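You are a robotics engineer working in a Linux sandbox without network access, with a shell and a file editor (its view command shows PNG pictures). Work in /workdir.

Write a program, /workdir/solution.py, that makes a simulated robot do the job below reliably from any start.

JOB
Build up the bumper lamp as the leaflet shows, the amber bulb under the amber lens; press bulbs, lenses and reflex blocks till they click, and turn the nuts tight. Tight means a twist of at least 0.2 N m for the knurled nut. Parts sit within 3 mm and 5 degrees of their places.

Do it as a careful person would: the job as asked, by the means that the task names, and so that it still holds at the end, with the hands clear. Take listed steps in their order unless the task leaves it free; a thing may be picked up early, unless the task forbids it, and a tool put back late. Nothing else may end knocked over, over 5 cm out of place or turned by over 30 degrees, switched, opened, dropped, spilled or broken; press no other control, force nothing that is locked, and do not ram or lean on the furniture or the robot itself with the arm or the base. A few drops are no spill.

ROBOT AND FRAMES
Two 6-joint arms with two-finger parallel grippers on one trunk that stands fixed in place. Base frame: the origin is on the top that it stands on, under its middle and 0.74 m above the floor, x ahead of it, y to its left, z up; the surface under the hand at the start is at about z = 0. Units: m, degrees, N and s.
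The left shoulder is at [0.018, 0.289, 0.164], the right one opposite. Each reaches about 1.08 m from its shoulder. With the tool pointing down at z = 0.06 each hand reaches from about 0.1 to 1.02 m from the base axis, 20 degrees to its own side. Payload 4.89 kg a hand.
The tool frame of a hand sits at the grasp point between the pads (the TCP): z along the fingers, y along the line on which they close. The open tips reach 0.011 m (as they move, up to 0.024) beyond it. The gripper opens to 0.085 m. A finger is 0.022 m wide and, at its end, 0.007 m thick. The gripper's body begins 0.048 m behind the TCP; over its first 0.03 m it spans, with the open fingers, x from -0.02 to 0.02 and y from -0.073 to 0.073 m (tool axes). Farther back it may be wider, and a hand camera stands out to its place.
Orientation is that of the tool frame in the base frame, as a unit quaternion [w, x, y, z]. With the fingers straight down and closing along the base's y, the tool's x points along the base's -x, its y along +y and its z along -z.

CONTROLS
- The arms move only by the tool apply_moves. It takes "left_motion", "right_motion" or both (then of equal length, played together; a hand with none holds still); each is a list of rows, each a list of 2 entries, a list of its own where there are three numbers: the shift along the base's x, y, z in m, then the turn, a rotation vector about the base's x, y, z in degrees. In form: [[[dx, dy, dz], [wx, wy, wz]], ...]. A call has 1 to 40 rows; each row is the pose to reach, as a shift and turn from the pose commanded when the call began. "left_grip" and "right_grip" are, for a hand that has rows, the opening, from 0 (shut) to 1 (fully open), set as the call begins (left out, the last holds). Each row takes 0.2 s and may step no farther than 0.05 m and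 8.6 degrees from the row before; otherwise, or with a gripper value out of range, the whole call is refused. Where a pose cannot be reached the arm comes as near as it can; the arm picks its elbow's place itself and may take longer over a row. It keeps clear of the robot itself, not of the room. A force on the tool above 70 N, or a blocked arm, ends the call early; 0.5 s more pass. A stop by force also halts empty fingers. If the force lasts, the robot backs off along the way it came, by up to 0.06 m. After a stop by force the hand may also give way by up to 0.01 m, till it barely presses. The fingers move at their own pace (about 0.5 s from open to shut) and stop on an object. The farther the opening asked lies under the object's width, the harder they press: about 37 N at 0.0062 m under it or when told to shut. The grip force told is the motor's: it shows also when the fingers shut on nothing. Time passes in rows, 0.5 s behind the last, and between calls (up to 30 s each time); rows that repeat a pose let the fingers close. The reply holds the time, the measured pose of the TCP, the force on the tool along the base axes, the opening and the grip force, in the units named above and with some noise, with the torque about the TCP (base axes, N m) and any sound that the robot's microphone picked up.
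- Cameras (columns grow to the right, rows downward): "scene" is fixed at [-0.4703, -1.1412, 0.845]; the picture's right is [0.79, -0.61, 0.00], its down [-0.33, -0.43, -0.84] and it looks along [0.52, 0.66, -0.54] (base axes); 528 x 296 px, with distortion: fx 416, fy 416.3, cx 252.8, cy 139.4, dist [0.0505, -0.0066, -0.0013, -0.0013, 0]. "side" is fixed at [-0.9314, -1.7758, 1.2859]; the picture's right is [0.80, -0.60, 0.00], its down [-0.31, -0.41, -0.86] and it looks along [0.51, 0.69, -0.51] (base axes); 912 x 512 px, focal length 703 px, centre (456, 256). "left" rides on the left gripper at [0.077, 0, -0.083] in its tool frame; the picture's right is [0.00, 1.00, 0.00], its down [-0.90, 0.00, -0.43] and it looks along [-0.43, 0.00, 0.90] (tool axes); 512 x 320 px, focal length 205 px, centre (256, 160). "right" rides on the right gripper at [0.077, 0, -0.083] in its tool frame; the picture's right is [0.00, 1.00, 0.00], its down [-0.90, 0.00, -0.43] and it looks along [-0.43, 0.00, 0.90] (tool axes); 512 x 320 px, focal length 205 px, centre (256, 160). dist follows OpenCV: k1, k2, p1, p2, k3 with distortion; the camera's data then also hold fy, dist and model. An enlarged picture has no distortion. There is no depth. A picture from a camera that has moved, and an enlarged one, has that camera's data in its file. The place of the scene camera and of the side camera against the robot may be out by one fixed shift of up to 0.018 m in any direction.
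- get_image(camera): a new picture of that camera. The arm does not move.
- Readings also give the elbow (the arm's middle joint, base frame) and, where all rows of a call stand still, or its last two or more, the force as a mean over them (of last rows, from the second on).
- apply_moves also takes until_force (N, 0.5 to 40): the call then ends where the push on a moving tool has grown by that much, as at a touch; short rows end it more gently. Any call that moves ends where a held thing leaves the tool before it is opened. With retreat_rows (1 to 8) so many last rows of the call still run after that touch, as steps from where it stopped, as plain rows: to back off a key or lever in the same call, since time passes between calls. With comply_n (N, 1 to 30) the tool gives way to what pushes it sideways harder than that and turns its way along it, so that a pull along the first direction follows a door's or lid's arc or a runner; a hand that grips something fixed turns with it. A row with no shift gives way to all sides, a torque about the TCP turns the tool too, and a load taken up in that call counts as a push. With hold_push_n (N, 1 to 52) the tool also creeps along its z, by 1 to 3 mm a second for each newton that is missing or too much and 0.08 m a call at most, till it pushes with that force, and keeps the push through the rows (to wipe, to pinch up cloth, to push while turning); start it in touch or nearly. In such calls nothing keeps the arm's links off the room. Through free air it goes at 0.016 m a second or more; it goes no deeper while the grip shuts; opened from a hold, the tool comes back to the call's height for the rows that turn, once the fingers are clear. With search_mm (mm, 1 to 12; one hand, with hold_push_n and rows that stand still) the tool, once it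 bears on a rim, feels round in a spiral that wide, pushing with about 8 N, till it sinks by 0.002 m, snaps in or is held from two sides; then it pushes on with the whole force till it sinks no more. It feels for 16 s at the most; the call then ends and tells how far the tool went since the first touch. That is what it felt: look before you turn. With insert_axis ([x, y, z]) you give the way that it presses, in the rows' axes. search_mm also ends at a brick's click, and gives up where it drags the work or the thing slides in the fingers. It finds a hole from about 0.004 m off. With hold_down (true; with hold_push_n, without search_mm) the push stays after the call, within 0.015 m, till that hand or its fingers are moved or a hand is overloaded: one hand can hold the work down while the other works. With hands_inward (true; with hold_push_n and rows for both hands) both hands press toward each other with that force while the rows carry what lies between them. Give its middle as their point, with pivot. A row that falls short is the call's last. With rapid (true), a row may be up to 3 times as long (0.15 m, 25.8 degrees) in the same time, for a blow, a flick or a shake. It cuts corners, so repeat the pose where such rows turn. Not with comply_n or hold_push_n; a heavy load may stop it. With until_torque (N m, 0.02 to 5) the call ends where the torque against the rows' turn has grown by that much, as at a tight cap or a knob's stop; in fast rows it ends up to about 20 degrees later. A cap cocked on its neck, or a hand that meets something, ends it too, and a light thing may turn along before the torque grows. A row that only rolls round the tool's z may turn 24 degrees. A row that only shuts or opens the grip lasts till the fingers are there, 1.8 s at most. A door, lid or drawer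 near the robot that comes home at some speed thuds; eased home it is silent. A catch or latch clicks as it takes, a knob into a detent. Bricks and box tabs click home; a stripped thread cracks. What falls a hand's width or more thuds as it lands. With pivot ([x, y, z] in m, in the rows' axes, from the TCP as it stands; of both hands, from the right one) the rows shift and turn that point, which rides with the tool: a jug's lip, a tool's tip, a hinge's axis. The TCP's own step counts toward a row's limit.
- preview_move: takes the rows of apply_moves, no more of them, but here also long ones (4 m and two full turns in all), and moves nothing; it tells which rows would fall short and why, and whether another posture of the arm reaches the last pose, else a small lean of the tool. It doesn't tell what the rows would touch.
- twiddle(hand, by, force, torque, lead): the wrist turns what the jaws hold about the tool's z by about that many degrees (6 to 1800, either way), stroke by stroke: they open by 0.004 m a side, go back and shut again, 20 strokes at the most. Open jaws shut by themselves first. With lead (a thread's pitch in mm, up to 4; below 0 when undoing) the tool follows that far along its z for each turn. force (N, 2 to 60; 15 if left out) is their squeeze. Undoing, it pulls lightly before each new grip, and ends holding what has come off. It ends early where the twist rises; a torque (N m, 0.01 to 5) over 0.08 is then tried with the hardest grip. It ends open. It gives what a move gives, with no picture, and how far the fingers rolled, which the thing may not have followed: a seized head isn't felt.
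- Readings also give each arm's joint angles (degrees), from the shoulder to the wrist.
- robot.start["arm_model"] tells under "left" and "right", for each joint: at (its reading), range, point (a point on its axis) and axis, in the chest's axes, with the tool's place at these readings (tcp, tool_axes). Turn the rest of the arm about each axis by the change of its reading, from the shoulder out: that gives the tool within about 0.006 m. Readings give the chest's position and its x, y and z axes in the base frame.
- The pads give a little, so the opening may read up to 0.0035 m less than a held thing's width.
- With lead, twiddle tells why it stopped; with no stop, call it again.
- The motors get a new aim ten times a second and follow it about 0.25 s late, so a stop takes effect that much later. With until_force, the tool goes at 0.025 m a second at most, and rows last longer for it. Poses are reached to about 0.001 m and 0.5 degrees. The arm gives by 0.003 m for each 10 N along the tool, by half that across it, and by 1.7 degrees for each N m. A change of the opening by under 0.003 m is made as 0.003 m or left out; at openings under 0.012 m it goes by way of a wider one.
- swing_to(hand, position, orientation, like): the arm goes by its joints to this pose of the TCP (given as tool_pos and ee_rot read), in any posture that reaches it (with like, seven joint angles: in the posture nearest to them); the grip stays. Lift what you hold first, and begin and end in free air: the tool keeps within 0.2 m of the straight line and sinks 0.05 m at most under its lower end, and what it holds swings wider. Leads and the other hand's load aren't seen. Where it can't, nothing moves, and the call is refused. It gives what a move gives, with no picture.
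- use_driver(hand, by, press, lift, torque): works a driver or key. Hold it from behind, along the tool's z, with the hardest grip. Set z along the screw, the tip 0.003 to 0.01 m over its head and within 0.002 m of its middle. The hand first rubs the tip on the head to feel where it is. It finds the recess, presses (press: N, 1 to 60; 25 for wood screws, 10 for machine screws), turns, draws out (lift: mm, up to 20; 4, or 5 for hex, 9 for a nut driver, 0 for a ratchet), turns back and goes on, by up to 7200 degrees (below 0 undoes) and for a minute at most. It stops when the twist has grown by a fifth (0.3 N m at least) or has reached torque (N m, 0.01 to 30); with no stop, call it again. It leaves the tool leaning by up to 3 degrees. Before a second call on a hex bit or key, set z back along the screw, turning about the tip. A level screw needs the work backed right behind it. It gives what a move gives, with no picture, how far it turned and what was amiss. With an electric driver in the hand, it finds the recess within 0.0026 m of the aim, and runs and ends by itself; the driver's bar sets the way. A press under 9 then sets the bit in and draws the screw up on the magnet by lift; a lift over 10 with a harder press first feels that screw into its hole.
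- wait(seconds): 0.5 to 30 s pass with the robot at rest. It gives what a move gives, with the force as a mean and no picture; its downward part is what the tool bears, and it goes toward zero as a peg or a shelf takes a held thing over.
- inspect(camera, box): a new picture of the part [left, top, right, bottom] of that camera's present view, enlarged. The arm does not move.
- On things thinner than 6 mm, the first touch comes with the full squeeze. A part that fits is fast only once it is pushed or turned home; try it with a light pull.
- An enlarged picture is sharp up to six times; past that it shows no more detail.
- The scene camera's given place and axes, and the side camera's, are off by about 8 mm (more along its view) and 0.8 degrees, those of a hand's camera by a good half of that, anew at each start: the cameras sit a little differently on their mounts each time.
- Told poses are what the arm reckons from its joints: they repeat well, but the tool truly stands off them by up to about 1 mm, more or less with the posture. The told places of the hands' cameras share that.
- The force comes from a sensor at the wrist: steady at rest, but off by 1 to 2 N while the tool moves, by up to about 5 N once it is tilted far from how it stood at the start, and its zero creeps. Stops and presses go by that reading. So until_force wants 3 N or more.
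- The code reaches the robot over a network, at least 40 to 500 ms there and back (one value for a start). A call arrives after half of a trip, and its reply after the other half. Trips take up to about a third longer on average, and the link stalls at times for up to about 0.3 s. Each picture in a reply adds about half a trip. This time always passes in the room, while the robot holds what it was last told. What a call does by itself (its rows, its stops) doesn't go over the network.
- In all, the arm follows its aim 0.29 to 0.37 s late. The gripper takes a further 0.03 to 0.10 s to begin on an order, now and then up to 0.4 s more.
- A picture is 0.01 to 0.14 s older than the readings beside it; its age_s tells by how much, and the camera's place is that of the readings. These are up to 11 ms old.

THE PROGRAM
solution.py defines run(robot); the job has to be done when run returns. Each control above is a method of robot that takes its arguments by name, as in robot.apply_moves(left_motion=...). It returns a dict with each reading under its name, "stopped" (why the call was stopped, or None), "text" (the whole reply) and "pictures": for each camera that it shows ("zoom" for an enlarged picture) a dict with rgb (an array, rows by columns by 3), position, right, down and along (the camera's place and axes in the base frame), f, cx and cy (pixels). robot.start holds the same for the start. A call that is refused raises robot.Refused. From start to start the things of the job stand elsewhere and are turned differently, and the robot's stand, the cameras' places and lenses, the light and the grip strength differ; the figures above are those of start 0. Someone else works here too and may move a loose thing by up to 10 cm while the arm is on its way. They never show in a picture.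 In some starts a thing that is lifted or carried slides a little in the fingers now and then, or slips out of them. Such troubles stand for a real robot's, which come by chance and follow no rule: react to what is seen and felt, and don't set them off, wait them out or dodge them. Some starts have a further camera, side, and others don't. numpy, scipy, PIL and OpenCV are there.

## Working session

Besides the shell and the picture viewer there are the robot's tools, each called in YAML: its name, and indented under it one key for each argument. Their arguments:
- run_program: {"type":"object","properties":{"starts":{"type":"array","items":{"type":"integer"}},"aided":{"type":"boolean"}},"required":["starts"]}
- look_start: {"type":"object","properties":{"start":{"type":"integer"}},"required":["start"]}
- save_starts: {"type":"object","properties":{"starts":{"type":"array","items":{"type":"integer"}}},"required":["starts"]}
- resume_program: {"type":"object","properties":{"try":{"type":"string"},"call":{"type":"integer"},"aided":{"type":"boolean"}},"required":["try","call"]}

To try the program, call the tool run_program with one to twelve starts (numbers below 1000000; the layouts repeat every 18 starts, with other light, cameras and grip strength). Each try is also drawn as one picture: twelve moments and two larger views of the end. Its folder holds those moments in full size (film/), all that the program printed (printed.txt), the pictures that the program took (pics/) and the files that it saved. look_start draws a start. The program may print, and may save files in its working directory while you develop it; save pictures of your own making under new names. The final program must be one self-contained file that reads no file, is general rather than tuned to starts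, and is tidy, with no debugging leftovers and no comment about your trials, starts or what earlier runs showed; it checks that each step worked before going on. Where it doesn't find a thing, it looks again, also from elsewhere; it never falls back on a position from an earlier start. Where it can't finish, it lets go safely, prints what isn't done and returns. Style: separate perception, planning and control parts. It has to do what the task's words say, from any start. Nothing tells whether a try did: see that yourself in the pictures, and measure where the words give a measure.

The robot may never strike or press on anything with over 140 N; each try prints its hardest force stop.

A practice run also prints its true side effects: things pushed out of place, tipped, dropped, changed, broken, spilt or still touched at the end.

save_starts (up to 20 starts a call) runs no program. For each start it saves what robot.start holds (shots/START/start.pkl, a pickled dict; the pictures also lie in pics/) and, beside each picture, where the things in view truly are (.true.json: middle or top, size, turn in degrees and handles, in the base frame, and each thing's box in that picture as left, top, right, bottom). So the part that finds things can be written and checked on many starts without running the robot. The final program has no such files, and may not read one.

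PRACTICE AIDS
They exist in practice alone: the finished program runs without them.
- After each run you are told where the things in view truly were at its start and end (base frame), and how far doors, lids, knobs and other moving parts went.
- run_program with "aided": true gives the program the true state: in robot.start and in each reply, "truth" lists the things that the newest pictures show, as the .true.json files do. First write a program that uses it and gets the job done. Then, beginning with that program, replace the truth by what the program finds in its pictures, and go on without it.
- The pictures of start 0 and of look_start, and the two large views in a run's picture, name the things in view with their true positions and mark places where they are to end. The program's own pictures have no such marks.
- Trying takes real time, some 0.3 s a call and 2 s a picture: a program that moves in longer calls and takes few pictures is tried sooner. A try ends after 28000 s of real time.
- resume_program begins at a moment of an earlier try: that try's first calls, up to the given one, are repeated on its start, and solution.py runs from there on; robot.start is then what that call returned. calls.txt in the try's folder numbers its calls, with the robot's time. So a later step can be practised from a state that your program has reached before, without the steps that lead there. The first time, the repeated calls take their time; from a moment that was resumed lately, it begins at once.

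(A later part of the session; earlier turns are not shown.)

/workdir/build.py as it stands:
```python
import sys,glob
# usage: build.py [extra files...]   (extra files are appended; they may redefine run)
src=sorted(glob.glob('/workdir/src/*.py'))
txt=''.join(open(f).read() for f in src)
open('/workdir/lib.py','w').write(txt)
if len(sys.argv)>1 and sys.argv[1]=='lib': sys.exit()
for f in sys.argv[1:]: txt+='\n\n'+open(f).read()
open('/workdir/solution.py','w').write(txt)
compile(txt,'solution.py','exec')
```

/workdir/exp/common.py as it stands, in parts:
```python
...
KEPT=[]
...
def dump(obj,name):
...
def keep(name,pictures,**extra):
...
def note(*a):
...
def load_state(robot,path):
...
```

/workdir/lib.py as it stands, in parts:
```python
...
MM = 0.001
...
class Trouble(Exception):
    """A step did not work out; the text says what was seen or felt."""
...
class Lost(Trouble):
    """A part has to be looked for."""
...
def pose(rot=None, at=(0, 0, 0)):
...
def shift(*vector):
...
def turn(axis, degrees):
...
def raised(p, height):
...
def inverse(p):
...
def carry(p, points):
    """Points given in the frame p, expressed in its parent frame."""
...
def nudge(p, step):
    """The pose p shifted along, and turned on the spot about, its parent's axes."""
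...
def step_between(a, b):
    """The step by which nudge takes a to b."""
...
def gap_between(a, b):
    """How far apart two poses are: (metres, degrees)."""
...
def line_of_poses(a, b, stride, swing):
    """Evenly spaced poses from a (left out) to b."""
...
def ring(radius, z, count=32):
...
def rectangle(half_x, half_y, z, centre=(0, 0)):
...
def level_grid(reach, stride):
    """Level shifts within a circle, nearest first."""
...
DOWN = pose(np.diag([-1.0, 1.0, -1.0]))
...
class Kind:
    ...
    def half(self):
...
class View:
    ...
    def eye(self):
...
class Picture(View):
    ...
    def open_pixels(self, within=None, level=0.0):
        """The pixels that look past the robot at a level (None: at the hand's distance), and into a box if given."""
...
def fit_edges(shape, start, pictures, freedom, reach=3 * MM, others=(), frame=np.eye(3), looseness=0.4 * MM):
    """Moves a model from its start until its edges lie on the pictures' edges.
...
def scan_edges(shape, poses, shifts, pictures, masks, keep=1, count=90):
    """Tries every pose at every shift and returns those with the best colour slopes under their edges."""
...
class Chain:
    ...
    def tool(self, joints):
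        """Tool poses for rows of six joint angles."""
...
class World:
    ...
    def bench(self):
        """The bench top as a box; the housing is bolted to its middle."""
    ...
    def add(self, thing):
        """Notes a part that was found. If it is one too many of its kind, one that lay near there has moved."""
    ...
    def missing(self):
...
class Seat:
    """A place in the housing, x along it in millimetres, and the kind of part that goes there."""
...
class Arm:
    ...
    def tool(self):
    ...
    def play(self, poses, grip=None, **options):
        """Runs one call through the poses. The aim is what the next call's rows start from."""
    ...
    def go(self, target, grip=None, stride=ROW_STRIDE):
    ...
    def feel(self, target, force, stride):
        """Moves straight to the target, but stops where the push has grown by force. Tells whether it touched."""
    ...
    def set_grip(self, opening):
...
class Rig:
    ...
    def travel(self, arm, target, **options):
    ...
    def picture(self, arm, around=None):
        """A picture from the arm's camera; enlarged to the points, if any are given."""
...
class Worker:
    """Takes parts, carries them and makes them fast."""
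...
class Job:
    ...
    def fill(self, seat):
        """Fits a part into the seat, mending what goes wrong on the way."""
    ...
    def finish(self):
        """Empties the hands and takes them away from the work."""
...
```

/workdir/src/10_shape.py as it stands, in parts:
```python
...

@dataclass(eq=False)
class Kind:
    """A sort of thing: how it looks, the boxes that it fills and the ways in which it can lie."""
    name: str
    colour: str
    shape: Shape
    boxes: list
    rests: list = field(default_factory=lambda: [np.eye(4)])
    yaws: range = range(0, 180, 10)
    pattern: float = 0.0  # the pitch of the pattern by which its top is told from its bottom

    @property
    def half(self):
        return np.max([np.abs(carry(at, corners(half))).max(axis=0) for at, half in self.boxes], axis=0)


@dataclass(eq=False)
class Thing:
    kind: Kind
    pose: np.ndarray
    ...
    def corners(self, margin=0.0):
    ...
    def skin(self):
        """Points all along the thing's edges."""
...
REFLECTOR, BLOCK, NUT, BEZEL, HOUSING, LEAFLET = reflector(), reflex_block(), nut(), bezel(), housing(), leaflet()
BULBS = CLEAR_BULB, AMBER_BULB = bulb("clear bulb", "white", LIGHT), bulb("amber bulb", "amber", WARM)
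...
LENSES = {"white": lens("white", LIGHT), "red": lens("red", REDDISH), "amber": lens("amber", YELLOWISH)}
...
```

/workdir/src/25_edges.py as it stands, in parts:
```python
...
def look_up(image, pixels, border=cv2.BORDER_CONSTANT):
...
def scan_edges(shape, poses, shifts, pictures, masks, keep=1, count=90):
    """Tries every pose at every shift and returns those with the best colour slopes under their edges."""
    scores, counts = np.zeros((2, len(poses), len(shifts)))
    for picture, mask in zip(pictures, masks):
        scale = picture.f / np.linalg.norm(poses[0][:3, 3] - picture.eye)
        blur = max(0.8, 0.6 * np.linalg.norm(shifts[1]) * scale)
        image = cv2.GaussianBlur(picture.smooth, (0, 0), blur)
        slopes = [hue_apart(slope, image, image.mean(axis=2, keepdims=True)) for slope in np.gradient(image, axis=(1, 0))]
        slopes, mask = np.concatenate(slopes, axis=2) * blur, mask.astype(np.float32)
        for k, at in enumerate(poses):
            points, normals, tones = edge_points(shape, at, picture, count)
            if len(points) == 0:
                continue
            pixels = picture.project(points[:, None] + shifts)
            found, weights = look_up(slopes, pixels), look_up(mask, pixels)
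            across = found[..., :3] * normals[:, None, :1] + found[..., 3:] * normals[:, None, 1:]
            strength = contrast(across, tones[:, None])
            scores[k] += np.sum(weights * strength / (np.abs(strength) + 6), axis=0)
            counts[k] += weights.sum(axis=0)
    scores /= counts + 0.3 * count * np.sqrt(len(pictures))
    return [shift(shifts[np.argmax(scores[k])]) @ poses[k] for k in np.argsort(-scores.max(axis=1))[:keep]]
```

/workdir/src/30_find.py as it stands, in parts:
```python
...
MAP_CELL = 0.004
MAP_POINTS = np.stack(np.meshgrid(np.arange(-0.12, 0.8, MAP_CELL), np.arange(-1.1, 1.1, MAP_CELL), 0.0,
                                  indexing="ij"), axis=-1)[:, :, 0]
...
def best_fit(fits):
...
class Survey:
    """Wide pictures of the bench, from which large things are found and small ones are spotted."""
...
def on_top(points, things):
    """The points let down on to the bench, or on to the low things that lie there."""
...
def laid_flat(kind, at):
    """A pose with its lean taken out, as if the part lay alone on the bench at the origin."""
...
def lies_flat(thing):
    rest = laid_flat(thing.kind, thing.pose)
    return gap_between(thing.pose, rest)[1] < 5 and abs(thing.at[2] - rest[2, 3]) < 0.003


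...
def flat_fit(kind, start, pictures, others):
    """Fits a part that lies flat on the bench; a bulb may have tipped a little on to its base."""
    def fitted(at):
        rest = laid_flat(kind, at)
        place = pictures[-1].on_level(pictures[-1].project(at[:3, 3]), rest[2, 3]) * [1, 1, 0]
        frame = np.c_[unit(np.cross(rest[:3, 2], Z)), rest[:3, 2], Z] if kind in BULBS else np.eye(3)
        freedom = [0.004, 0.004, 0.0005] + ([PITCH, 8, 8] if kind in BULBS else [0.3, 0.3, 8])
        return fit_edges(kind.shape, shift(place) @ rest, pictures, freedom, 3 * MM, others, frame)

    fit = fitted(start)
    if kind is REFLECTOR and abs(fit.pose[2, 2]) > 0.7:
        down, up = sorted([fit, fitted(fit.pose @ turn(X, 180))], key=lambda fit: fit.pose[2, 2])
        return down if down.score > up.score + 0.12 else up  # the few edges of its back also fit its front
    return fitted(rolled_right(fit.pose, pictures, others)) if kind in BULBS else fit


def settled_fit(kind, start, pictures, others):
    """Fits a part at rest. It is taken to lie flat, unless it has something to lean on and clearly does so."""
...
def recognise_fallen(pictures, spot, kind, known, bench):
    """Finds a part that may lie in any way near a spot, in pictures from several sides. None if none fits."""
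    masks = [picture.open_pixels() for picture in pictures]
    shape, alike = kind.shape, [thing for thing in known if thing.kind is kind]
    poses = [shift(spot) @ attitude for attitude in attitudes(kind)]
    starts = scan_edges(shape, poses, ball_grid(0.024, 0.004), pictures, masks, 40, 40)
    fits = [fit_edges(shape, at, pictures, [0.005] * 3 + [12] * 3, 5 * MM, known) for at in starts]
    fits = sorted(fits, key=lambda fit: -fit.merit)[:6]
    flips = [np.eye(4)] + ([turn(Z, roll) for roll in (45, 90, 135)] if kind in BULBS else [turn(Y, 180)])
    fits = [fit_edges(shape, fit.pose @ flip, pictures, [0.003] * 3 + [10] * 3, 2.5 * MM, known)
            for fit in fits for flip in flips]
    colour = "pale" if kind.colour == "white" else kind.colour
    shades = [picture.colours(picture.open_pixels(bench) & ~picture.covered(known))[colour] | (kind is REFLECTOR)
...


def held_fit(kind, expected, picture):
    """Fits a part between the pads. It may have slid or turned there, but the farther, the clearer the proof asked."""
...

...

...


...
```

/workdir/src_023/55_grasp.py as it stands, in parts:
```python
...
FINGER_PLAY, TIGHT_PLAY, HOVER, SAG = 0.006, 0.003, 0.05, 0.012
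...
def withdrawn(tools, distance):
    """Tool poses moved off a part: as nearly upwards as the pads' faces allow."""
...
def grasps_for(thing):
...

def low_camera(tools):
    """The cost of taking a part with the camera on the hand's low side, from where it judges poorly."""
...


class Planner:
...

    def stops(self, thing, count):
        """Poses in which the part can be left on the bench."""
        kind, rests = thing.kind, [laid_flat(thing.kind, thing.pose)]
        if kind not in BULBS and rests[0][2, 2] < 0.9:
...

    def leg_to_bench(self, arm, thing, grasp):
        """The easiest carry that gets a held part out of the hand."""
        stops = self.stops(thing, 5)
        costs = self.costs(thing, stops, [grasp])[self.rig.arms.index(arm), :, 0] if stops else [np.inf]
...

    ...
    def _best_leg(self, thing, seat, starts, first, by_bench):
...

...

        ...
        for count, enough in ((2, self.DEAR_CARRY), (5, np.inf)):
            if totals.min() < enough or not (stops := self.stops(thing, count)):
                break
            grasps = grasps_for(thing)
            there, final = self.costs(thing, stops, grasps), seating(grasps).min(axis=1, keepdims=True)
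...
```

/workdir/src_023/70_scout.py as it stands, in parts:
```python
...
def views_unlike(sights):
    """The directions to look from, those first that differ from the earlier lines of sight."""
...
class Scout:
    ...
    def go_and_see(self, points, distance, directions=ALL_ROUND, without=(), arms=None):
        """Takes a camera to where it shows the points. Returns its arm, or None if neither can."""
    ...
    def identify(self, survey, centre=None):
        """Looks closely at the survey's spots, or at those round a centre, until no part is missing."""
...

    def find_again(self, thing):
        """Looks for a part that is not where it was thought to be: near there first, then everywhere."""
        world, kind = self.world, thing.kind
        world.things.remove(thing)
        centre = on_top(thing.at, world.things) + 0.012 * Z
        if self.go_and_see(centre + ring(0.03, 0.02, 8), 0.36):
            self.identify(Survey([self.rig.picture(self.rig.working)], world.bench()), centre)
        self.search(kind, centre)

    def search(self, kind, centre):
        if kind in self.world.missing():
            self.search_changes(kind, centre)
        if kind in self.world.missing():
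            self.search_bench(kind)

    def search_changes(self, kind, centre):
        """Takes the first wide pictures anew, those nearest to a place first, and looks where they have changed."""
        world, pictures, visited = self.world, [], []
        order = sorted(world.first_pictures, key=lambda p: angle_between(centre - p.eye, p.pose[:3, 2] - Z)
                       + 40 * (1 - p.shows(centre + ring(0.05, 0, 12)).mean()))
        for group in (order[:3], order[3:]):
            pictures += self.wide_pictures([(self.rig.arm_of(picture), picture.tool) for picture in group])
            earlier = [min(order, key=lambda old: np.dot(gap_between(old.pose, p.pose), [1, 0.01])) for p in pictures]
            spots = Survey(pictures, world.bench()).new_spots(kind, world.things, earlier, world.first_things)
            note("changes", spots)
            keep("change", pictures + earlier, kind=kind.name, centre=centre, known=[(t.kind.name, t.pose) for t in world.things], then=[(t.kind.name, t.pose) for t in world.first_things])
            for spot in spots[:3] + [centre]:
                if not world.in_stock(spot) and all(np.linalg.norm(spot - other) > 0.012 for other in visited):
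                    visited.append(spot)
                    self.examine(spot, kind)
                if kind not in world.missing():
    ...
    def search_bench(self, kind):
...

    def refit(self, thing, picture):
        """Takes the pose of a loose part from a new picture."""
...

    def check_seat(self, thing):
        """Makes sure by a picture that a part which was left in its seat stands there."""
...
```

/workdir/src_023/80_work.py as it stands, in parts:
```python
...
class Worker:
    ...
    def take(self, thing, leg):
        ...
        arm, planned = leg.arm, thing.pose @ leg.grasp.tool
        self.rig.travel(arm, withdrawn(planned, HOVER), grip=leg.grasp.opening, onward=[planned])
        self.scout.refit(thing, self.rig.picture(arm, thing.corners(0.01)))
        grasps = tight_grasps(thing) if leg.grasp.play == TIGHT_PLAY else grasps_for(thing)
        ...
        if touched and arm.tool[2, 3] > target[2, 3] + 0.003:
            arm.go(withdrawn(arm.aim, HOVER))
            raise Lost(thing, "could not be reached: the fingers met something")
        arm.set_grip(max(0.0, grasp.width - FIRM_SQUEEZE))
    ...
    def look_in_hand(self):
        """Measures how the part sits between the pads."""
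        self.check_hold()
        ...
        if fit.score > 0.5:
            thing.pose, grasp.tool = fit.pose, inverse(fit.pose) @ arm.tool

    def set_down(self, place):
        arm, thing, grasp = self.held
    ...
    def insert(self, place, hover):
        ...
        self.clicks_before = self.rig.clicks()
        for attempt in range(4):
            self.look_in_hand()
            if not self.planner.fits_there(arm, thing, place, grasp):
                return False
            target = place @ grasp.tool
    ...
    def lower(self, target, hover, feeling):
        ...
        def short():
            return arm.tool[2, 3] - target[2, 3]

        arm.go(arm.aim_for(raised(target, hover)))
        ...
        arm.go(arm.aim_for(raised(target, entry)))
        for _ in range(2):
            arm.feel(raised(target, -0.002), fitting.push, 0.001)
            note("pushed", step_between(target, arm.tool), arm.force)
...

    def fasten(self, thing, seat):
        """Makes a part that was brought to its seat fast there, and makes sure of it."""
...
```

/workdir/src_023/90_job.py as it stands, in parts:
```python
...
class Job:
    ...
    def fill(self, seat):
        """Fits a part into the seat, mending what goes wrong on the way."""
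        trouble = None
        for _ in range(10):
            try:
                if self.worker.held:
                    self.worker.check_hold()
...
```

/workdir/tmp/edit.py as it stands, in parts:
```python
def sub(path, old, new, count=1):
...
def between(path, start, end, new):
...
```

```bash
cd /workdir; cat src/45_space.py; sed -n 1,159p src/20_picture.py
```

```text
MAST_RODS = (np.array([[0, 0, 0.0], [0, 0, 0.1], [-0.075, 0, 0.085]]),
             np.array([[0, 0, 0.03], [-0.2, 0, 1.0], [0.055, 0, 0.085]]), np.array([0.055, 0.026, 0.036]))
FREE_GAP = 0.012


def hand_rods(tool):
    """A generous outline of a gripper, for the other arm to avoid."""
    starts = carry(tool, [[0, 0, -0.14], [0, -0.05, -0.05], [0, -0.035, 0], [-0.04, 0, -0.1]])
    ends = carry(tool, [[0, 0, -0.07], [0, 0.05, -0.05], [0, 0.035, 0], [0.085, 0, -0.1]])
    return starts, ends, np.array([0.042, 0.035, 0.028, 0.028])


class Space:
    """Where one arm may go while the other stands still."""

    def __init__(self, chain, other_chain, other_joints, boxes, barred):
        self.chain, self.boxes, self.barred = chain, list(boxes), barred
        starts, ends, radii = other_chain.rods(other_joints)
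        hand = hand_rods(other_chain.tool(other_joints)[0])
        self.rods = (np.r_[starts[0], hand[0], MAST_RODS[0]], np.r_[ends[0], hand[1], MAST_RODS[1]],
                     np.r_[radii + 0.02, hand[2] + 0.03, MAST_RODS[2] + 0.008])

    def gaps(self, joints, balls):
        """For rows of joint angles: the least room to things, and the least room to the robot."""
        joints = np.atleast_2d(joints)
        tools = self.chain.tool(joints)
        hand = np.einsum("nij,bj->nbi", tools[:, :3, :3], balls[:, :3]) + tools[:, None, :3, 3]
        starts, ends, radii = self.chain.rods(joints)
        counts = (0, 0, 3, 8, 3, 8, 4, 3, 3)
        link = np.repeat(np.arange(len(counts)), counts)
        t = np.concatenate([np.linspace(0, 1, n) for n in counts])[:, None]
        points = np.concatenate([hand, starts[:, link] * (1 - t) + ends[:, link] * t], axis=1)
        size = np.r_[balls[:, 3], radii[link]]
        padded = size + np.r_[np.zeros(len(balls)), np.full(len(link), 0.012)]

        lowest = points[..., 2] - padded
        things = lowest.min(axis=1)
        for box in self.boxes:
            reach = np.abs(box[0][:3, :3]) @ box[1]
            near = lowest < box[0][2, 3] + reach[2] + 0.04
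            for axis in (0, 1):
                near &= np.abs(points[..., axis] - box[0][axis, 3]) < reach[axis] + padded + 0.04
            rows, cols = np.nonzero(near)
            np.minimum.at(things, rows, box_distance(points[rows, cols], box) - padded[cols])

        robot = (rod_distance(points, *self.rods).min(axis=2) - size).min(axis=1)
        far_end = np.r_[np.ones(len(balls), bool), link >= 7]
        own = rod_distance(points[:, far_end], starts[:, :4], ends[:, :4], radii[:4]).min(axis=2)
        fore = rod_distance(hand, starts[:, 5:6], ends[:, 5:6], radii[5:6])[..., 0] - balls[:, 3]
        own = np.minimum((own - size[far_end]).min(axis=1), fore.min(axis=1))
        return things, np.minimum(robot, own - 0.026)

    def room(self, tools, balls):
        """Like gaps, for tool poses; far below zero where the arm cannot reach them."""
        joints = self.chain.joints(tools)
        fine = ~np.isnan(joints[:, 0])
        for posture in self.barred:
            fine &= np.any(np.abs(joints - posture) > [2, 2, 2, 2, 2, 50], axis=1)
        things, robot = np.full((2, len(joints)), -1.0)
        if fine.any():
            things[fine], robot[fine] = self.gaps(joints[fine], balls)
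        return things, robot

    def route(self, start, goal, balls, trail):
        """Joint angles to pass on a free way from start to goal, or None. The arm came to the start by the trail."""
        things, robot = self.gaps([start, goal], balls)
        need = np.minimum(FREE_GAP, things - 0.002), np.minimum(0.01, robot - 0.003)
        ends = self.chain.tool([start, goal])[:, :3, 3]

        def free(a, b):
            way = joint_line(a, b)
            for some in (way[3::6], way):
                away = np.linalg.norm(self.chain.tool(some)[:, None, :3, 3] - ends, axis=2)
                for gap, least, full in zip(self.gaps(some, balls), need, (FREE_GAP, 0.01)):
                    if np.any(gap < np.minimum(full, (least + 0.1 * away).min(axis=1))):
                        return False
            return True

        def above(joints, height):
            return self.chain.joints(raised(self.chain.tool(joints)[0], height))[0]

        if free(start, goal):
            return [start, goal]
        for up, down in sorted(itertools.product((0, 0.04, 0.09, 0.16), repeat=2), key=sum)[1:]:
            way = [start, above(start, up), above(goal, down), goal]
            if not np.isnan(way).any() and all(free(a, b) for a, b in zip(way, way[1:])):
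                return way
        ways_back = [[start]]
        for joints in trail[:-12:-1]:
            if self.gaps(joint_line(ways_back[-1][-1], joints), balls)[0].min() < min(0.003, need[0][0]):
                break
            ways_back.append(ways_back[-1] + [joints])
        return self._searched_route([ways_back, [[goal]]], free)

    def _searched_route(self, trees, free):
        """Grows a tree of free moves from each end until the two meet."""
        chance, waists = np.random.default_rng(0), [tree[0][0][0] for tree in trees]
        low = np.maximum(self.chain.low + 5, [min(waists) - 25, -35, 50, 30, 45, -170])
        high = np.minimum(self.chain.high - 5, [max(waists) + 25, 45, 145, 150, 135, 170])

        def nearest(tree, joints):
            return min(tree, key=lambda way: np.sum(np.abs(way[-1] - joints) * [3, 3, 3, 1, 1, 0.3]))

        for k in range(900):
            way = nearest(trees[k % 2], sample := chance.uniform(low, high))
            joints = way[-1] + (sample - way[-1]) * chance.uniform(0.3, 1, 6) * chance.uniform(0.2, 1)
            if self.chain.tool(joints)[0, 2, 2] > -0.4 or not free(way[-1], joints):
                continue
            trees[k % 2].append(way + [joints])
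            rest = nearest(trees[1 - k % 2], joints)
            if free(joints, rest[-1]):
                way = way + [joints] + rest[::-1]
                return shortened(way if k % 2 == 0 else way[::-1], free)
        return None


def joint_line(a, b):
    """Joint angles in small steps from a to b."""
    return np.linspace(a, b, int(np.max(np.abs(b - a) / [1.2, 1.2, 1.5, 3, 3, 5])) + 4)


def shortened(way, free):
    out, here = [way[0]], 0
    while here < len(way) - 1:
        here = next(k for k in range(len(way) - 1, here, -1) if k == here + 1 or free(way[here], way[k]))
        out.append(way[here])
    return out


# ======================================================================================
# Perception: pictures
# ======================================================================================

WIDE_SIZE = np.array([512, 320])
CAMERA_MOUNT = pose(Rotation.from_euler("xyz", [-25.5, 0, 90], degrees=True).as_matrix(), [0.0768, 0, -0.0836])


def behind_solids(points, eye, solids, slack):
    """Which points are hidden from the eye by convex solids that are shrunk by slack."""
    hidden = np.zeros(len(points), bool)
    for planes in solids:
        slope = (eye - points) @ planes[:, :3].T
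        slope[np.abs(slope) < 1e-12] = 1e-12
        cross = -(points @ planes[:, :3].T + planes[:, 3] + slack) / slope
        enter = np.where(slope < 0, cross, 0).max(axis=1).clip(0)
        leave = np.where(slope > 0, cross, 1).min(axis=1).clip(None, 1)
        hidden |= enter < leave
    return hidden


@functools.cache
def finger_solids(opening):
    """The gripper as convex pieces in the tool frame, for an opening in millimetres."""
    tip, half, hand = fingertip(opening * MM) / MM, opening / 2, Shape()
    for side in (-1, 1):
        hand.solid(corners([11, 3.8, 20], [0, side * (half + 3.8), tip - 20]))
        hand.solid(np.r_[corners([19.5, 9, 7], [0, side * (half + 6), tip - 46]),
                         corners([14, 8, 8], [0, side * (half + 26), tip - 50]),
                         corners([19.5, 30, 8], [0, side * 36, -85])])
    return hand.solid(corners([20, 40, 30], [0, 0, -78])).solids


class View:
    """What a hand's camera can see from one posture of the robot."""

    def __init__(self, camera, focal, tool, opening, rods):
        self.pose, self.f, self.tool, self.opening, self.rods = camera, focal, tool, opening, rods
        self.size, self.centre = WIDE_SIZE, WIDE_SIZE / 2 - 0.5

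    @property
    def eye(self):
        return self.pose[:3, 3]

    def project(self, points):
        local = (points - self.eye) @ self.pose[:3, :3]
        return local[..., :2] / np.maximum(local[..., 2:], 1e-3) * self.f + self.centre

    def rays(self, pixels):
        flat = (np.asarray(pixels, float) - self.centre) / self.f
        return np.concatenate([flat, np.ones_like(flat[..., :1])], axis=-1) @ self.pose[:3, :3].T

    def on_level(self, pixels, height):
        rays = self.rays(pixels)
        return self.eye + rays * (height - self.eye[2]) / rays[..., 2:]

    def scale(self, point):
        """Pixels for each metre at that point."""
        return self.f / ((point - self.eye) @ self.pose[:3, 2])

    def shows(self, points, others=()):
        """Which points are in the picture and hidden neither by the robot nor by other things."""
        pixels = self.project(points)
        seen = np.all((pixels >= 2) & (pixels <= self.size - 3), axis=1)
        seen &= (points - self.eye) @ self.pose[:3, 2] > 0.01
        into = inverse(self.tool)
        fingers = finger_solids(round(self.opening / MM))
        seen[seen] = ~behind_solids(carry(into, points[seen]), carry(into, self.eye), fingers, -0.0012)
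        for thing in others:
            outline = self.project(thing.corners(0.002))
            near = seen & np.all((pixels >= outline.min(axis=0)) & (pixels <= outline.max(axis=0)), axis=1)
            if near.any():
                into = inverse(thing.pose)
                seen[near] = ~behind_solids(carry(into, points[near]), carry(into, self.eye),
                                            thing.kind.shape.solids, -0.0001)
        if seen.any():
            seen[seen] = self._past_rods(points[seen] - self.eye)
        return seen

    def _past_rods(self, sights):
        starts, ends, radii = self.rods
        counts = (np.linalg.norm(ends - starts, axis=1) / radii * 1.5).astype(int) + 2
        beads = np.concatenate([np.linspace(*rod) for rod in zip(starts, ends, counts)]) - self.eye
        ahead = beads @ self.pose[:3, 2] > 0
        beads, radii = beads[ahead], np.repeat(radii, counts)[ahead]
        length, along = np.sum(sights * sights, axis=1)[:, None], sights @ beads.T
        t = np.clip(along / length, 0, 1)
        return np.all(np.sum(beads * beads, axis=1) - 2 * t * along + t * t * length > radii ** 2, axis=1)


class Picture(View):
    """A picture from a hand's camera. The camera's told place is corrected by the fix."""

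    def __init__(self, data, fix, hand, tool, opening, rods):
        axes = Rotation.from_matrix(np.c_[data["right"], data["down"], data["along"]]).as_matrix()
        self.told = pose(axes, data["position"])
        super().__init__(self.told @ fix, data["f"], tool, opening, rods)
        self.hand, self.rgb = hand, np.asarray(data["rgb"])
        self.size, self.centre = np.array(self.rgb.shape[1::-1]), np.array([data["cx"], data["cy"]]) - 0.5
        self.smooth = cv2.GaussianBlur(self.rgb.astype(np.float32), (0, 0), 0.8)

    def pixels(self, stride=1):
        return np.stack(np.meshgrid(*(np.arange(stride // 2, n, stride) for n in self.size)), axis=-1)

    def covered(self, things, margin=0.0):
        """The pixels that the things' boxes cover."""
        mask = np.zeros(self.rgb.shape[:2], np.uint8)
        for thing in things:
            for at, half in thing.boxes():
                points = carry(at, corners(half + margin))
                if np.any((points - self.eye) @ self.pose[:3, 2] > 0.01):
                    hull = cv2.convexHull(self.project(points).clip(-2e4, 2e4).round().astype(np.int32))
                    cv2.fillConvexPoly(mask, hull, 1)
        return mask > 0

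    def open_pixels(self, within=None, level=0.0):
        """The pixels that look past the robot at a level (None: at the hand's distance), and into a box if given."""
        grid = self.pixels(4)
        points = (self.eye + 0.13 * self.rays(grid) if level is None else self.on_level(grid, level)).reshape(-1, 3)
        seen = self.shows(points) & (box_distance(points, within) < 0 if within else True)
        seen = cv2.erode(seen.reshape(grid.shape[:2]).astype(np.uint8), np.ones((3, 3), np.uint8))
        return cv2.resize(seen, tuple(self.size.tolist()), interpolation=cv2.INTER_NEAREST) > 0

    def changes(self, before):
        """The pixels that differ from an earlier picture from the same place."""
        old = look_up(before.smooth, before.project(self.on_level(self.pixels(), 0.01)), cv2.BORDER_REPLICATE)
        old *= np.median((self.smooth + 1) / (old + 1), axis=(0, 1))
        near = np.ones((3, 3), np.uint8)
        beyond = np.maximum(self.smooth - cv2.dilate(old, near), cv2.erode(old, near) - self.smooth)
        return np.max(beyond / (old + 30), axis=2) > 0.11

    def colours(self, bench):
        """Masks by colour, judged against the shade of the pixels that mostly show the bench."""
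        u, v = np.moveaxis(self.pixels() / 256 - [1, 0.6], -1, 0).astype(np.float32)
        terms, light = np.stack([np.ones_like(u), u, v, u * u, u * v, v * v], axis=-1), np.log(self.smooth + 2)
        picked = bench[::4, ::4] if bench[::4, ::4].sum() > 100 else np.ones_like(bench[::4, ::4])
        some_terms, some_light = terms[::4, ::4][picked], light[::4, ::4][picked]
        miss = some_light - np.percentile(some_light, 55, axis=0)
        for width in (0.2, 0.12, 0.08):
            plain = np.abs(miss).max(axis=1) <= max(width, np.percentile(np.abs(miss).max(axis=1), 10))
            rows = some_terms[plain]
            shade = np.linalg.solve(rows.T @ rows + np.diag([0, 3, 3, 10, 10, 10]), rows.T @ some_light[plain])
            miss = some_light - some_terms @ shade
        hue, strength, value = cv2.split(cv2.cvtColor(np.exp(light - terms @ shade).astype(np.float32),
                                                      cv2.COLOR_RGB2HSV))
        plain, strong = strength < 0.25, (strength > 0.55) & (value > 0.25)
        return {"red": strong & ((hue < 10) | (hue > 345)),
                "amber": strong & (hue > 14) & (hue < 33) & (value > 0.7),
                "brass": strong & (hue > 35) & (hue < 52),
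                "brown": ~plain & (strength < 0.6) & (hue > 25) & (hue < 36),
                "blue": strong & (hue > 195) & (hue < 235),
                "white": plain & (value > 1.2),
                "pale": plain & (value > 0.6),
                "grey": plain & ((value < 0.7) | (value > 1.25)),
                "dark": plain & (value < 0.7),
                "black": (strength < 0.4) & (value < 0.42),
                "odd": (strength > 0.35) | (value < 0.62) | (value > 1.22)}
```

```bash
cd /workdir/tmp; python3 - <<'E'
from edit import *
sub('src/30_find.py','''    """Fits a part that lies flat on the bench; a bulb may have tipped a little on to its base."""''','''    """Fits a part that lies flat on the bench. A bulb may have tipped a little, which takes two pictures to tell."""''')
sub('src/30_find.py','''        freedom = [0.004, 0.004, 0.0005] + ([PITCH, 8, 8] if kind in BULBS else [0.3, 0.3, 8])
        return fit_edges(kind.shape, shift(place) @ rest, pictures, freedom, 3 * MM, others, frame)''','''        turns = [5 if len(pictures) > 1 else 0.3, 8, 8] if kind in BULBS else [0.3, 0.3, 8]
        return fit_edges(kind.shape, shift(place) @ rest, pictures, [0.004, 0.004, 0.0005] + turns, 3 * MM, others, frame)''')
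sub('src/30_find.py','''    return gap_between(thing.pose, rest)[1] < 5 and''','''    return gap_between(thing.pose, rest)[1] < (8 if thing.kind in BULBS else 5) and''')
sub('src/30_find.py','''    flips = [np.eye(4)] + ([turn(Z, roll) for roll in (45, 90, 135)] if kind in BULBS else [turn(Y, 180)])
''','''    flips = [np.eye(4), turn(Y, 180)]
    if kind in BULBS:
        flips = [shift(0.007 * Z) @ flip @ shift(-0.007 * Z) @ turn(Z, roll) for flip in flips for roll in (0, 60, 120)]
''')
between('src/70_scout.py','    def refit(','    def check_seat','''    def side_pictures(self, thing, arm):
        """A picture of a lying bulb from its side, if the arm can get one."""
        heading = np.degrees(np.arctan2(thing.pose[1, 2], thing.pose[0, 2]))
        directions = [(heading + side + off, pitch) for pitch in (48, 35) for off in (0, 25, -25) for side in (90, -90)]
        found = self.go_and_see(thing.skin()[::20], 0.18, directions, [thing], [arm])
        return [self.rig.picture(arm, thing.corners(0.012))] if found else []

    def refit(self, thing, picture, earlier=()):
        """Takes the pose of a loose part from a new picture, and from earlier ones where they agree with it."""
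        kind, others = thing.kind, self.world.others(thing)
        fit = settled_fit(kind, thing.pose, [picture], others)
        if fit.merit < 0.65:
            poses = [nudge(thing.pose, np.r_[0, 0, 0, yaw * Z]) for yaw in range(-15, 16, 5)]
            starts = scan_edges(kind.shape, poses, level_grid(0.01, 0.0015), [picture], [picture.open_pixels()], 2)
            fit = best_fit([fit] + [settled_fit(kind, at, [picture], others) for at in starts])
        keep("refit", [picture], kind=thing.kind.name, at=fit.pose, start=thing.pose, known=[(t.kind.name, t.pose) for t in others])
        note("refit", thing.kind.name, fit.score, fit.seen, step_between(thing.pose, fit.pose))
        if fit.merit < 0.42:
            raise Lost(thing, "is not where it was")
        if earlier:
            joint = settled_fit(kind, fit.pose, [*earlier, picture], others)
            keep("side", earlier, kind=thing.kind.name, at=joint.pose, start=fit.pose, known=[(t.kind.name, t.pose) for t in others])
            note("joint", joint.score, joint.seen, step_between(fit.pose, joint.pose))
            fit = joint if joint.merit > fit.merit - 0.2 else fit
        thing.pose = fit.pose

''')
sub('src/80_work.py','''        self.rig.travel(arm, withdrawn(planned, HOVER), grip=leg.grasp.opening, onward=[planned])
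        self.scout.refit(thing, self.rig.picture(arm, thing.corners(0.01)))''','''        from_side = self.scout.side_pictures(thing, arm) if leg.final and thing.kind in BULBS else []
        self.rig.travel(arm, withdrawn(planned, HOVER), grip=leg.grasp.opening, onward=[planned])
        self.scout.refit(thing, self.rig.picture(arm, thing.corners(0.01)), from_side)''')
sub('src/80_work.py','''            arm.go(withdrawn(arm.aim, HOVER))
            raise Lost(thing, "could not be reached''','''            arm.barred.append(arm.joints)
            arm.go(withdrawn(arm.aim, HOVER))
            raise Lost(thing, "could not be reached''')
sub('src/80_work.py','''        """Measures how the part sits between the pads."""''','''        """Measures how the part sits between the pads. Tells whether it looks at all as it should."""''')
sub('src/80_work.py','''            thing.pose, grasp.tool = fit.pose, inverse(fit.pose) @ arm.tool
''','''            thing.pose, grasp.tool = fit.pose, inverse(fit.pose) @ arm.tool
        return fit.score > 0.28
''')
sub('src/80_work.py','''        for attempt in range(4):
            self.look_in_hand()
''','''        for attempt in range(4):
            if not self.look_in_hand():
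                break
''')
between('src/80_work.py','        for _ in range(2):\n            arm.feel(raised(target, -0.002)','    def fasten','''        for force in (fitting.push, 1.7 * fitting.push):
            arm.feel(raised(target, -0.002), force, 0.001)
            note("pushed", step_between(target, arm.tool), arm.force)
            if short() < 0.7 * fitting.slack:
                return True
        if feeling and short() > fitting.slack:
            arm.play([arm.aim] * 2, hold_push_n=fitting.push + 2, search_mm=3, insert_axis=[0, 0, -1])
            note("searched", step_between(target, arm.tool))
        return short() < fitting.slack

''')
sub('src/80_work.py','''            return arm.tool[2, 3] - target[2, 3]
''','''            return (arm.tool[2, 3] - target[2, 3]) / MM
''')
between('src/10_shape.py','@dataclass\nclass Fitting',None,'''@dataclass
class Fitting:
    """How a part goes in. Heights are those of its middle: at home, and from there up."""
    height: float
    hover: float
    entry: float
    push: float
    slack: float  # so far short of where the hand takes it, the part is in its seat all the same
    clicks: bool = False
    let_go: tuple = (0,)


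FITTINGS = {REFLECTOR: Fitting(34.3, 30, 17, 8, 3),
            **dict.fromkeys(BULBS, Fitting(49, 28, 13, 10, 1.6, True, (1.5, 3, 4.5))),
            **dict.fromkeys(LENSES.values(), Fitting(50.75, 64, 10, 10, 4.2, True)),
            BLOCK: Fitting(37, 64, 10, 10, 4.2, True),
            BEZEL: Fitting(36, 58, 28, 10, 3),
            NUT: Fitting(49.3, 30, 18, 5, 3, False, (7,))}
''')
# held upright bulb
sub('src/55_grasp.py','''def low_camera(tools):''','''def as_set_down(thing, grasp):
    """The thing, turned so as to tell which side will be up on the bench: of an upright bulb, that of the hand."""
    upright_bulb = thing.kind in BULBS and thing.pose[2, 2] > 0.9
    return Thing(thing.kind, DOWN @ inverse(grasp.tool)) if upright_bulb else thing


def low_camera(tools):''')
sub('src/55_grasp.py','''    def stops(self, thing, count):
        """Poses in which the part can be left on the bench."""
        kind, rests = thing.kind, [laid_flat(thing.kind, thing.pose)]''','''    def stops(self, thing, grasp, count):
        """Poses in which the part can be left on the bench."""
        kind, rests = thing.kind, [laid_flat(thing.kind, as_set_down(thing, grasp).pose)]''')
sub('src/55_grasp.py','stops = self.stops(thing, 5)','stops = self.stops(thing, grasp, 5)')
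sub('src/55_grasp.py','''(stops := self.stops(thing, count)):
                break
            grasps = grasps_for(thing)''','''(stops := self.stops(thing, starts[0], count)):
                break
            grasps = grasps_for(as_set_down(thing, starts[0]))''')
sub('src/90_job.py','''        trouble = None
        for _ in range(10):''','''        trouble = None
        for arm in self.rig.arms:
            arm.barred.clear()
        for _ in range(12):''')
E
cd ..; python3 build.py lib; cd tmp; cat st.py; grep -n "lines\|def " ev_held.py | head; for r in 20 23 24 25 26 32; do awk '/===== reflector/{exit} {print}' ../runs/023_start$r/log.txt | grep -c -E " spot "; awk '/===== reflector/{exit} {print}' ../runs/023_start$r/log.txt | grep -E " fallen "; done
```

```text
from dev import *
import os
os.chdir('/workdir/tmp')
src=open('/workdir/exp/common.py').read()
exec(src,lib.__dict__)
from lib import *
class R:
    Refused=Exception
    start={}
def state(run,call=None):
    d=glob.glob('/workdir/runs/%s*'%run)[0]
    fs=sorted(glob.glob(d+'/state_*.pkl'),key=lambda f:int(f.split('_')[-1][:-4]))
    f=fs[-1] if call is None else d+'/state_%d.pkl'%call
    return lib.load_state(R(),f)
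14
15
18
17
18
16
 263 #81 fallen None
```

```bash
cd /workdir/tmp; python3 - <<'E'
from edit import *
sub('src/25_edges.py','''    """Tries every pose at every shift and returns those with the best colour slopes under their edges."""
    scores, counts = np.zeros((2, len(poses), len(shifts)))
''','''    """Tries every pose at every shift and returns those with the best colour slopes under their edges.

    The shifts begin with the nearest ones. They are either the same for all poses or given for each.
    """
    shifts = np.broadcast_to(shifts, (len(poses),) + shifts.shape[-2:])
    stride = np.median(np.linalg.norm(shifts[:, 1] - shifts[:, 0], axis=1))
    scores, counts = np.zeros((2,) + shifts.shape[:2])
''')
sub('src/25_edges.py','0.6 * np.linalg.norm(shifts[1]) * scale','0.6 * stride * scale')
sub('src/25_edges.py','points[:, None] + shifts)','points[:, None] + shifts[k])')
sub('src/25_edges.py','shift(shifts[np.argmax(scores[k])])','shift(shifts[k, np.argmax(scores[k])])')
sub('src/30_find.py','''def held_fit(''','''def fallen_bezel(pictures, last, known):
    """Fits the bezel round the pose in which it was last had. It may lie askew on the things there."""
    heights = on_top(MAP_POINTS, known)[..., 2].astype(np.float32)
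    frame = rectangle(0.166, 0.026, -BEZEL.half[2])
    underside = np.linspace(frame, np.roll(frame, 1, axis=0), 16, endpoint=False).reshape(-1, 3)
    heading, grid = np.degrees(np.arctan2(last[1, 0], last[0, 0])), level_grid(0.11, 0.007)
    poses = [shift(*last[:2, 3], 0) @ turn(Z, heading + yaw) @ turn(Y, pitch) @ turn(X, roll)
             for yaw in range(-42, 43, 3) for pitch in range(-24, 25, 3) for roll in (0, -20, 20, -45, 45)]
    shifts = []
    for at in poses:
        points = carry(at, underside)[:, None] + grid
        below = look_up(heights, (points - MAP_POINTS[0, 0])[..., 1::-1] / MAP_CELL)
        shifts.append(grid + (below - points[..., 2]).max(axis=0)[:, None] * Z)
    masks = [picture.open_pixels() for picture in pictures]
    starts = scan_edges(BEZEL.shape, poses, np.array(shifts), pictures, masks, 30, 50)
    return best_fit([fit_edges(BEZEL.shape, at, pictures, [0.006] * 3 + [12, 3, 3], 8 * MM, known, at[:3, :3], MM)
                     for at in starts])


def held_fit(''')
between('src/70_scout.py','    def find_again(','    def search_changes','''    def find_again(self, thing):
        """Looks for a part that is not where it was thought to be: near there first, then everywhere."""
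        world, kind = self.world, thing.kind
        world.things.remove(thing)
        centre = on_top(thing.at, world.things) + 0.012 * Z
        if kind is BEZEL:
            self.find_bezel(thing.pose, centre)
        elif self.go_and_see(centre + ring(0.03, 0.02, 8), 0.36):
            self.identify(Survey([self.rig.picture(self.rig.working)], world.bench()), centre)
        self.search(kind, centre)

    def find_bezel(self, last, centre):
        pictures = []
        for _ in range(3):
            directions = views_unlike([centre - picture.eye for picture in pictures])
            if self.go_and_see(centre + ring(0.06, 0.04, 8), 0.36, directions):
                pictures.append(self.rig.picture(self.rig.working))
        fit = pictures and fallen_bezel(pictures, last, self.world.things)
        keep("bezel", pictures, last=last, known=[(t.kind.name, t.pose) for t in self.world.things])
        note("fallen bezel", fit and (fit.score, fit.seen, fit.pose))
        if fit and fit.merit > 0.4:
            self.world.add(Thing(BEZEL, fit.pose))

    def search(self, kind, centre):
        if kind in self.world.missing() and kind is not BEZEL:
            self.search_changes(kind, centre)
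        if kind in self.world.missing():
            self.search_bench(kind)

''')
E
cd ..; python3 build.py lib; cat exp/drop.py; grep -n -E "=====|STATE" runs/023_start20/log.txt | tail -12;  awk '/===== bezel/,/===== nut/' runs/023_start20/log.txt | cut -c1-170; sed -n 438,450p runs/023_start20/calls.txt | cut -c1-200
```

```text
import random
RNG=random.Random(); DROPS={}
P_DROP,MAX_DROPS=0.9,1
_deliver=Worker.deliver
def _deliver2(self,leg,seat):
    arm,thing,grasp=self.held
    key=seat and (seat.kind.name,seat.x)
    if not(seat and leg.final and DROPS.get(key,0)<MAX_DROPS and RNG.random()<P_DROP and thing.kind is not BEZEL): return _deliver(self,leg,seat)
    DROPS[key]=DROPS.get(key,0)+1
    def follow(poses,grip=None):
        del arm.follow
        k=max(1,len(poses)-RNG.choice([0,0,1,1,2,3]))
        arm.follow(poses[:k],grip)
        arm.go(shift(RNG.gauss(0,.008),RNG.gauss(0,.008),0.003)@arm.aim)
        note('DROP',thing.kind.name,arm.tool@inverse(grasp.tool))
        arm.set_grip(grasp.width+0.008)
        raise Trouble('let go on purpose')
    arm.follow=follow
    try: return _deliver(self,leg,seat)
    finally: arm.__dict__.pop('follow',None)
Worker.deliver=_deliver2
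162: 718 #318 ===== amber lens 64
182: 794 #362 STATE None
183: 794 #362 ===== reflex block -109
197: 833 #389 STATE None
198: 833 #389 ===== reflex block 109
215: 894 #428 STATE None
216: 894 #428 ===== bezel 0
229: 951 #456 STATE None
230: 951 #456 ===== nut -150
240:1093 #471 STATE None
241:1093 #471 ===== nut 150
257:1283 #503 STATE None
 894 #428 ===== bezel 0
 894 #428 leg bezel (left True 2.011 0.006 [35.0 0.0 16.5 180.0 0.0 0.0] [249.5 251.1 36.1 -0.1 0.1 -89.8])
 908 #433 refit bezel 0.5667 0.7375 [-0.6 1.2 0.3 0.2 -0.1 0.1]
 910 #435 down False [0.5 0.3 0.2 0.0 0.3 -0.0]
 911 #436 shut 0.0579 0.058
 921 #440 in hand 0.8313 0.4375 [0.0 0.2 -1.2 0.0 -0.0 0.1]
 928 #444 pushed [0.1 -1.5 24.4 -0.3 -0.0 -0.1] [-0.4 -3.2 -2.3]
 933 #445 pushed [0.2 -2.0 12.5 0.1 0.0 -0.1] [1.3 -7.2 -3.5]
 935 #447 in hand 0.7957 0.45 [-0.0 0.2 0.3 0.0 0.0 -0.1]
 942 #451 pushed [-0.1 -1.5 24.4 -0.2 -0.3 0.0] [-0.4 -1.3 -1.4]
 944 #452 pushed [-0.3 -1.3 24.5 -0.3 -0.4 0.0] [-0.4 -1.9 -1.2]
 948 #453 searched [0.5 -1.8 0.2 0.8 1.1 -0.3]
 951 #456 seated 0.7264 0.375 [-0.0 -0.0 1.6 1.0 -0.0 -0.1]
 951 #456 STATE None
 951 #456 ===== nut -150
438 1100.4 s apply_moves
439 1102.5 s apply_moves
440 1102.8 s inspect
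441 1104.4 s apply_moves
442 1106.7 s apply_moves
443 1107.9 s apply_moves
444 1110.3 s apply_moves
445 1114.3 s apply_moves
446 1115.7 s apply_moves
447 1116.0 s inspect
448 1117.6 s apply_moves
449 1119.7 s apply_moves
450 1120.8 s apply_moves
```

```bash
cd /workdir; cat > exp/bezeldrop.py <<'E'
import random
RNG=random.Random(); PLAN=[0.55,0.8,1.0,0.9]
_deliver=Worker.deliver
def _deliver2(self,leg,seat):
    arm,thing,grasp=self.held
    if not(seat and leg.final and PLAN and thing.kind is BEZEL): return _deliver(self,leg,seat)
    share=PLAN.pop(0)
    def follow(poses,grip=None):
        del arm.follow
        line=[p for a,b in zip([arm.aim]+poses,poses) for p in line_of_poses(a,b,0.01,3)]
        arm.follow(line[:max(1,int(len(line)*share))][-200:],grip) if len(line)<40 else arm.follow(poses[:max(1,round(len(poses)*share))],grip)
        arm.go(shift(RNG.gauss(0,.008),RNG.gauss(0,.008),0.003)@arm.aim)
        note('DROP',thing.kind.name,arm.tool@inverse(grasp.tool))
        arm.set_grip(grasp.width+0.008)
        raise Trouble('let go on purpose')
    arm.follow=follow
    try: return _deliver(self,leg,seat)
    finally: arm.__dict__.pop('follow',None)
Worker.deliver=_deliver2
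def run(robot):
    rig=load_state(robot,STATE); job=Job(rig)
    try:
        job.fill(Seat(BEZEL,0))
    except Trouble as t: note('FAILED',t)
    finally: dump(KEPT,'kept.pkl')
    job.finish()
E
echo "STATE='/workdir/runs/023_start20/state_428.pkl'" > exp/where.py; python3 build.py exp/common.py exp/bezeldrop.py exp/where.py; ls runs/023_start20/state_428.pkl
```

```text
runs/023_start20/state_428.pkl
```

resume_program:
  try: "023_start20"
  call: 428
  aided: true

```text
start 20: the program ran to its end; ended at 1495 s after 107 calls; force stops 0; side effects: none; picture: runs/024_start20/film.png
truly, at the start (base frame, m): chrome reflector middle [0.216, 0.586, 0.01], turned 56.0 degrees; chrome reflector middle [0.1, 0.716, 0.01], turned -55.0 degrees; chrome reflector middle [0.401, 0.621, 0.01], turned 117.0 degrees; lamp bezel middle [0.399, 0.208, 0.018], turned -104.0 degrees; amber bulb middle [0.424, 0.416, 0.01], turned -15.0 degrees; clear bulb middle [0.143, 0.582, 0.01], turned -48.0 degrees; clear bulb middle [0.396, 0.728, 0.01], turned -17.0 degrees; amber lamp lens middle [0.202, -0.169, 0.022], turned -170.0 degrees; red lamp lens middle [0.412, -0.138, 0.022], turned -84.0 degrees; white lamp lens middle [0.143, 0.234, 0.022], turned -124.0 degrees; red reflex block middle [0.262, -0.08, 0.013], turned 123.0 degrees; red reflex block middle [0.097, 0.05, 0.013], turned 65.0 degrees; knurled nut middle [0.32, -0.051, 0.008], turned 78.0 degrees; knurled nut middle [0.256, -0.297, 0.008], turned -154.0 degrees; bezel rest middle [0.399, 0.208, 0.006], turned -104.0 degrees; leaflet middle [0.598, 0.298, 0.133], turned -91.0 degrees
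truly, at the end (base frame, m): chrome reflector middle [0.25, 0.314, 0.034], turned 90.0 degrees; chrome reflector middle [0.25, 0.25, 0.034], turned -90.0 degrees; chrome reflector middle [0.25, 0.186, 0.034], turned 90.0 degrees; lamp bezel middle [0.14, 0.256, 0.011], turned -102.0 degrees; amber bulb middle [0.25, 0.314, 0.049], turned -91.0 degrees; clear bulb middle [0.25, 0.25, 0.049], turned -90.0 degrees; amber lamp lens middle [0.25, 0.314, 0.051], turned 90.0 degrees; red lamp lens middle [0.25, 0.25, 0.051], turned 90.0 degrees; white lamp lens middle [0.25, 0.186, 0.051], turned -90.0 degrees; red reflex block middle [0.25, 0.141, 0.037], turned -90.0 degrees; red reflex block middle [0.25, 0.359, 0.037], turned 90.0 degrees; knurled nut middle [0.32, -0.051, 0.008], turned 78.0 degrees; knurled nut middle [0.256, -0.297, 0.008], turned -154.0 degrees
While fitting the bezel: let go on purpose.
While fitting the bezel: the bezel slipped out of the fingers.
While fitting the bezel: let go on purpose.
While fitting the bezel: the bezel slipped out of the fingers.
While fitting the bezel: the left arm was stopped: stopped in row 2 (left hand): the held thing left the tool; the commanded pose is now the measured one.
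While fitting the bezel: the bezel slipped out of the fingers.
While fitting the bezel: let go on purpose.
While fitting the bezel: the bezel slipped out of the fingers.
While fitting the bezel: let go on purpose.
While fitting the bezel: the bezel slipped out of the fingers.
While fitting the bezel: the bezel is not where it was.
While fitting the bezel: the bezel is not where it was.
```

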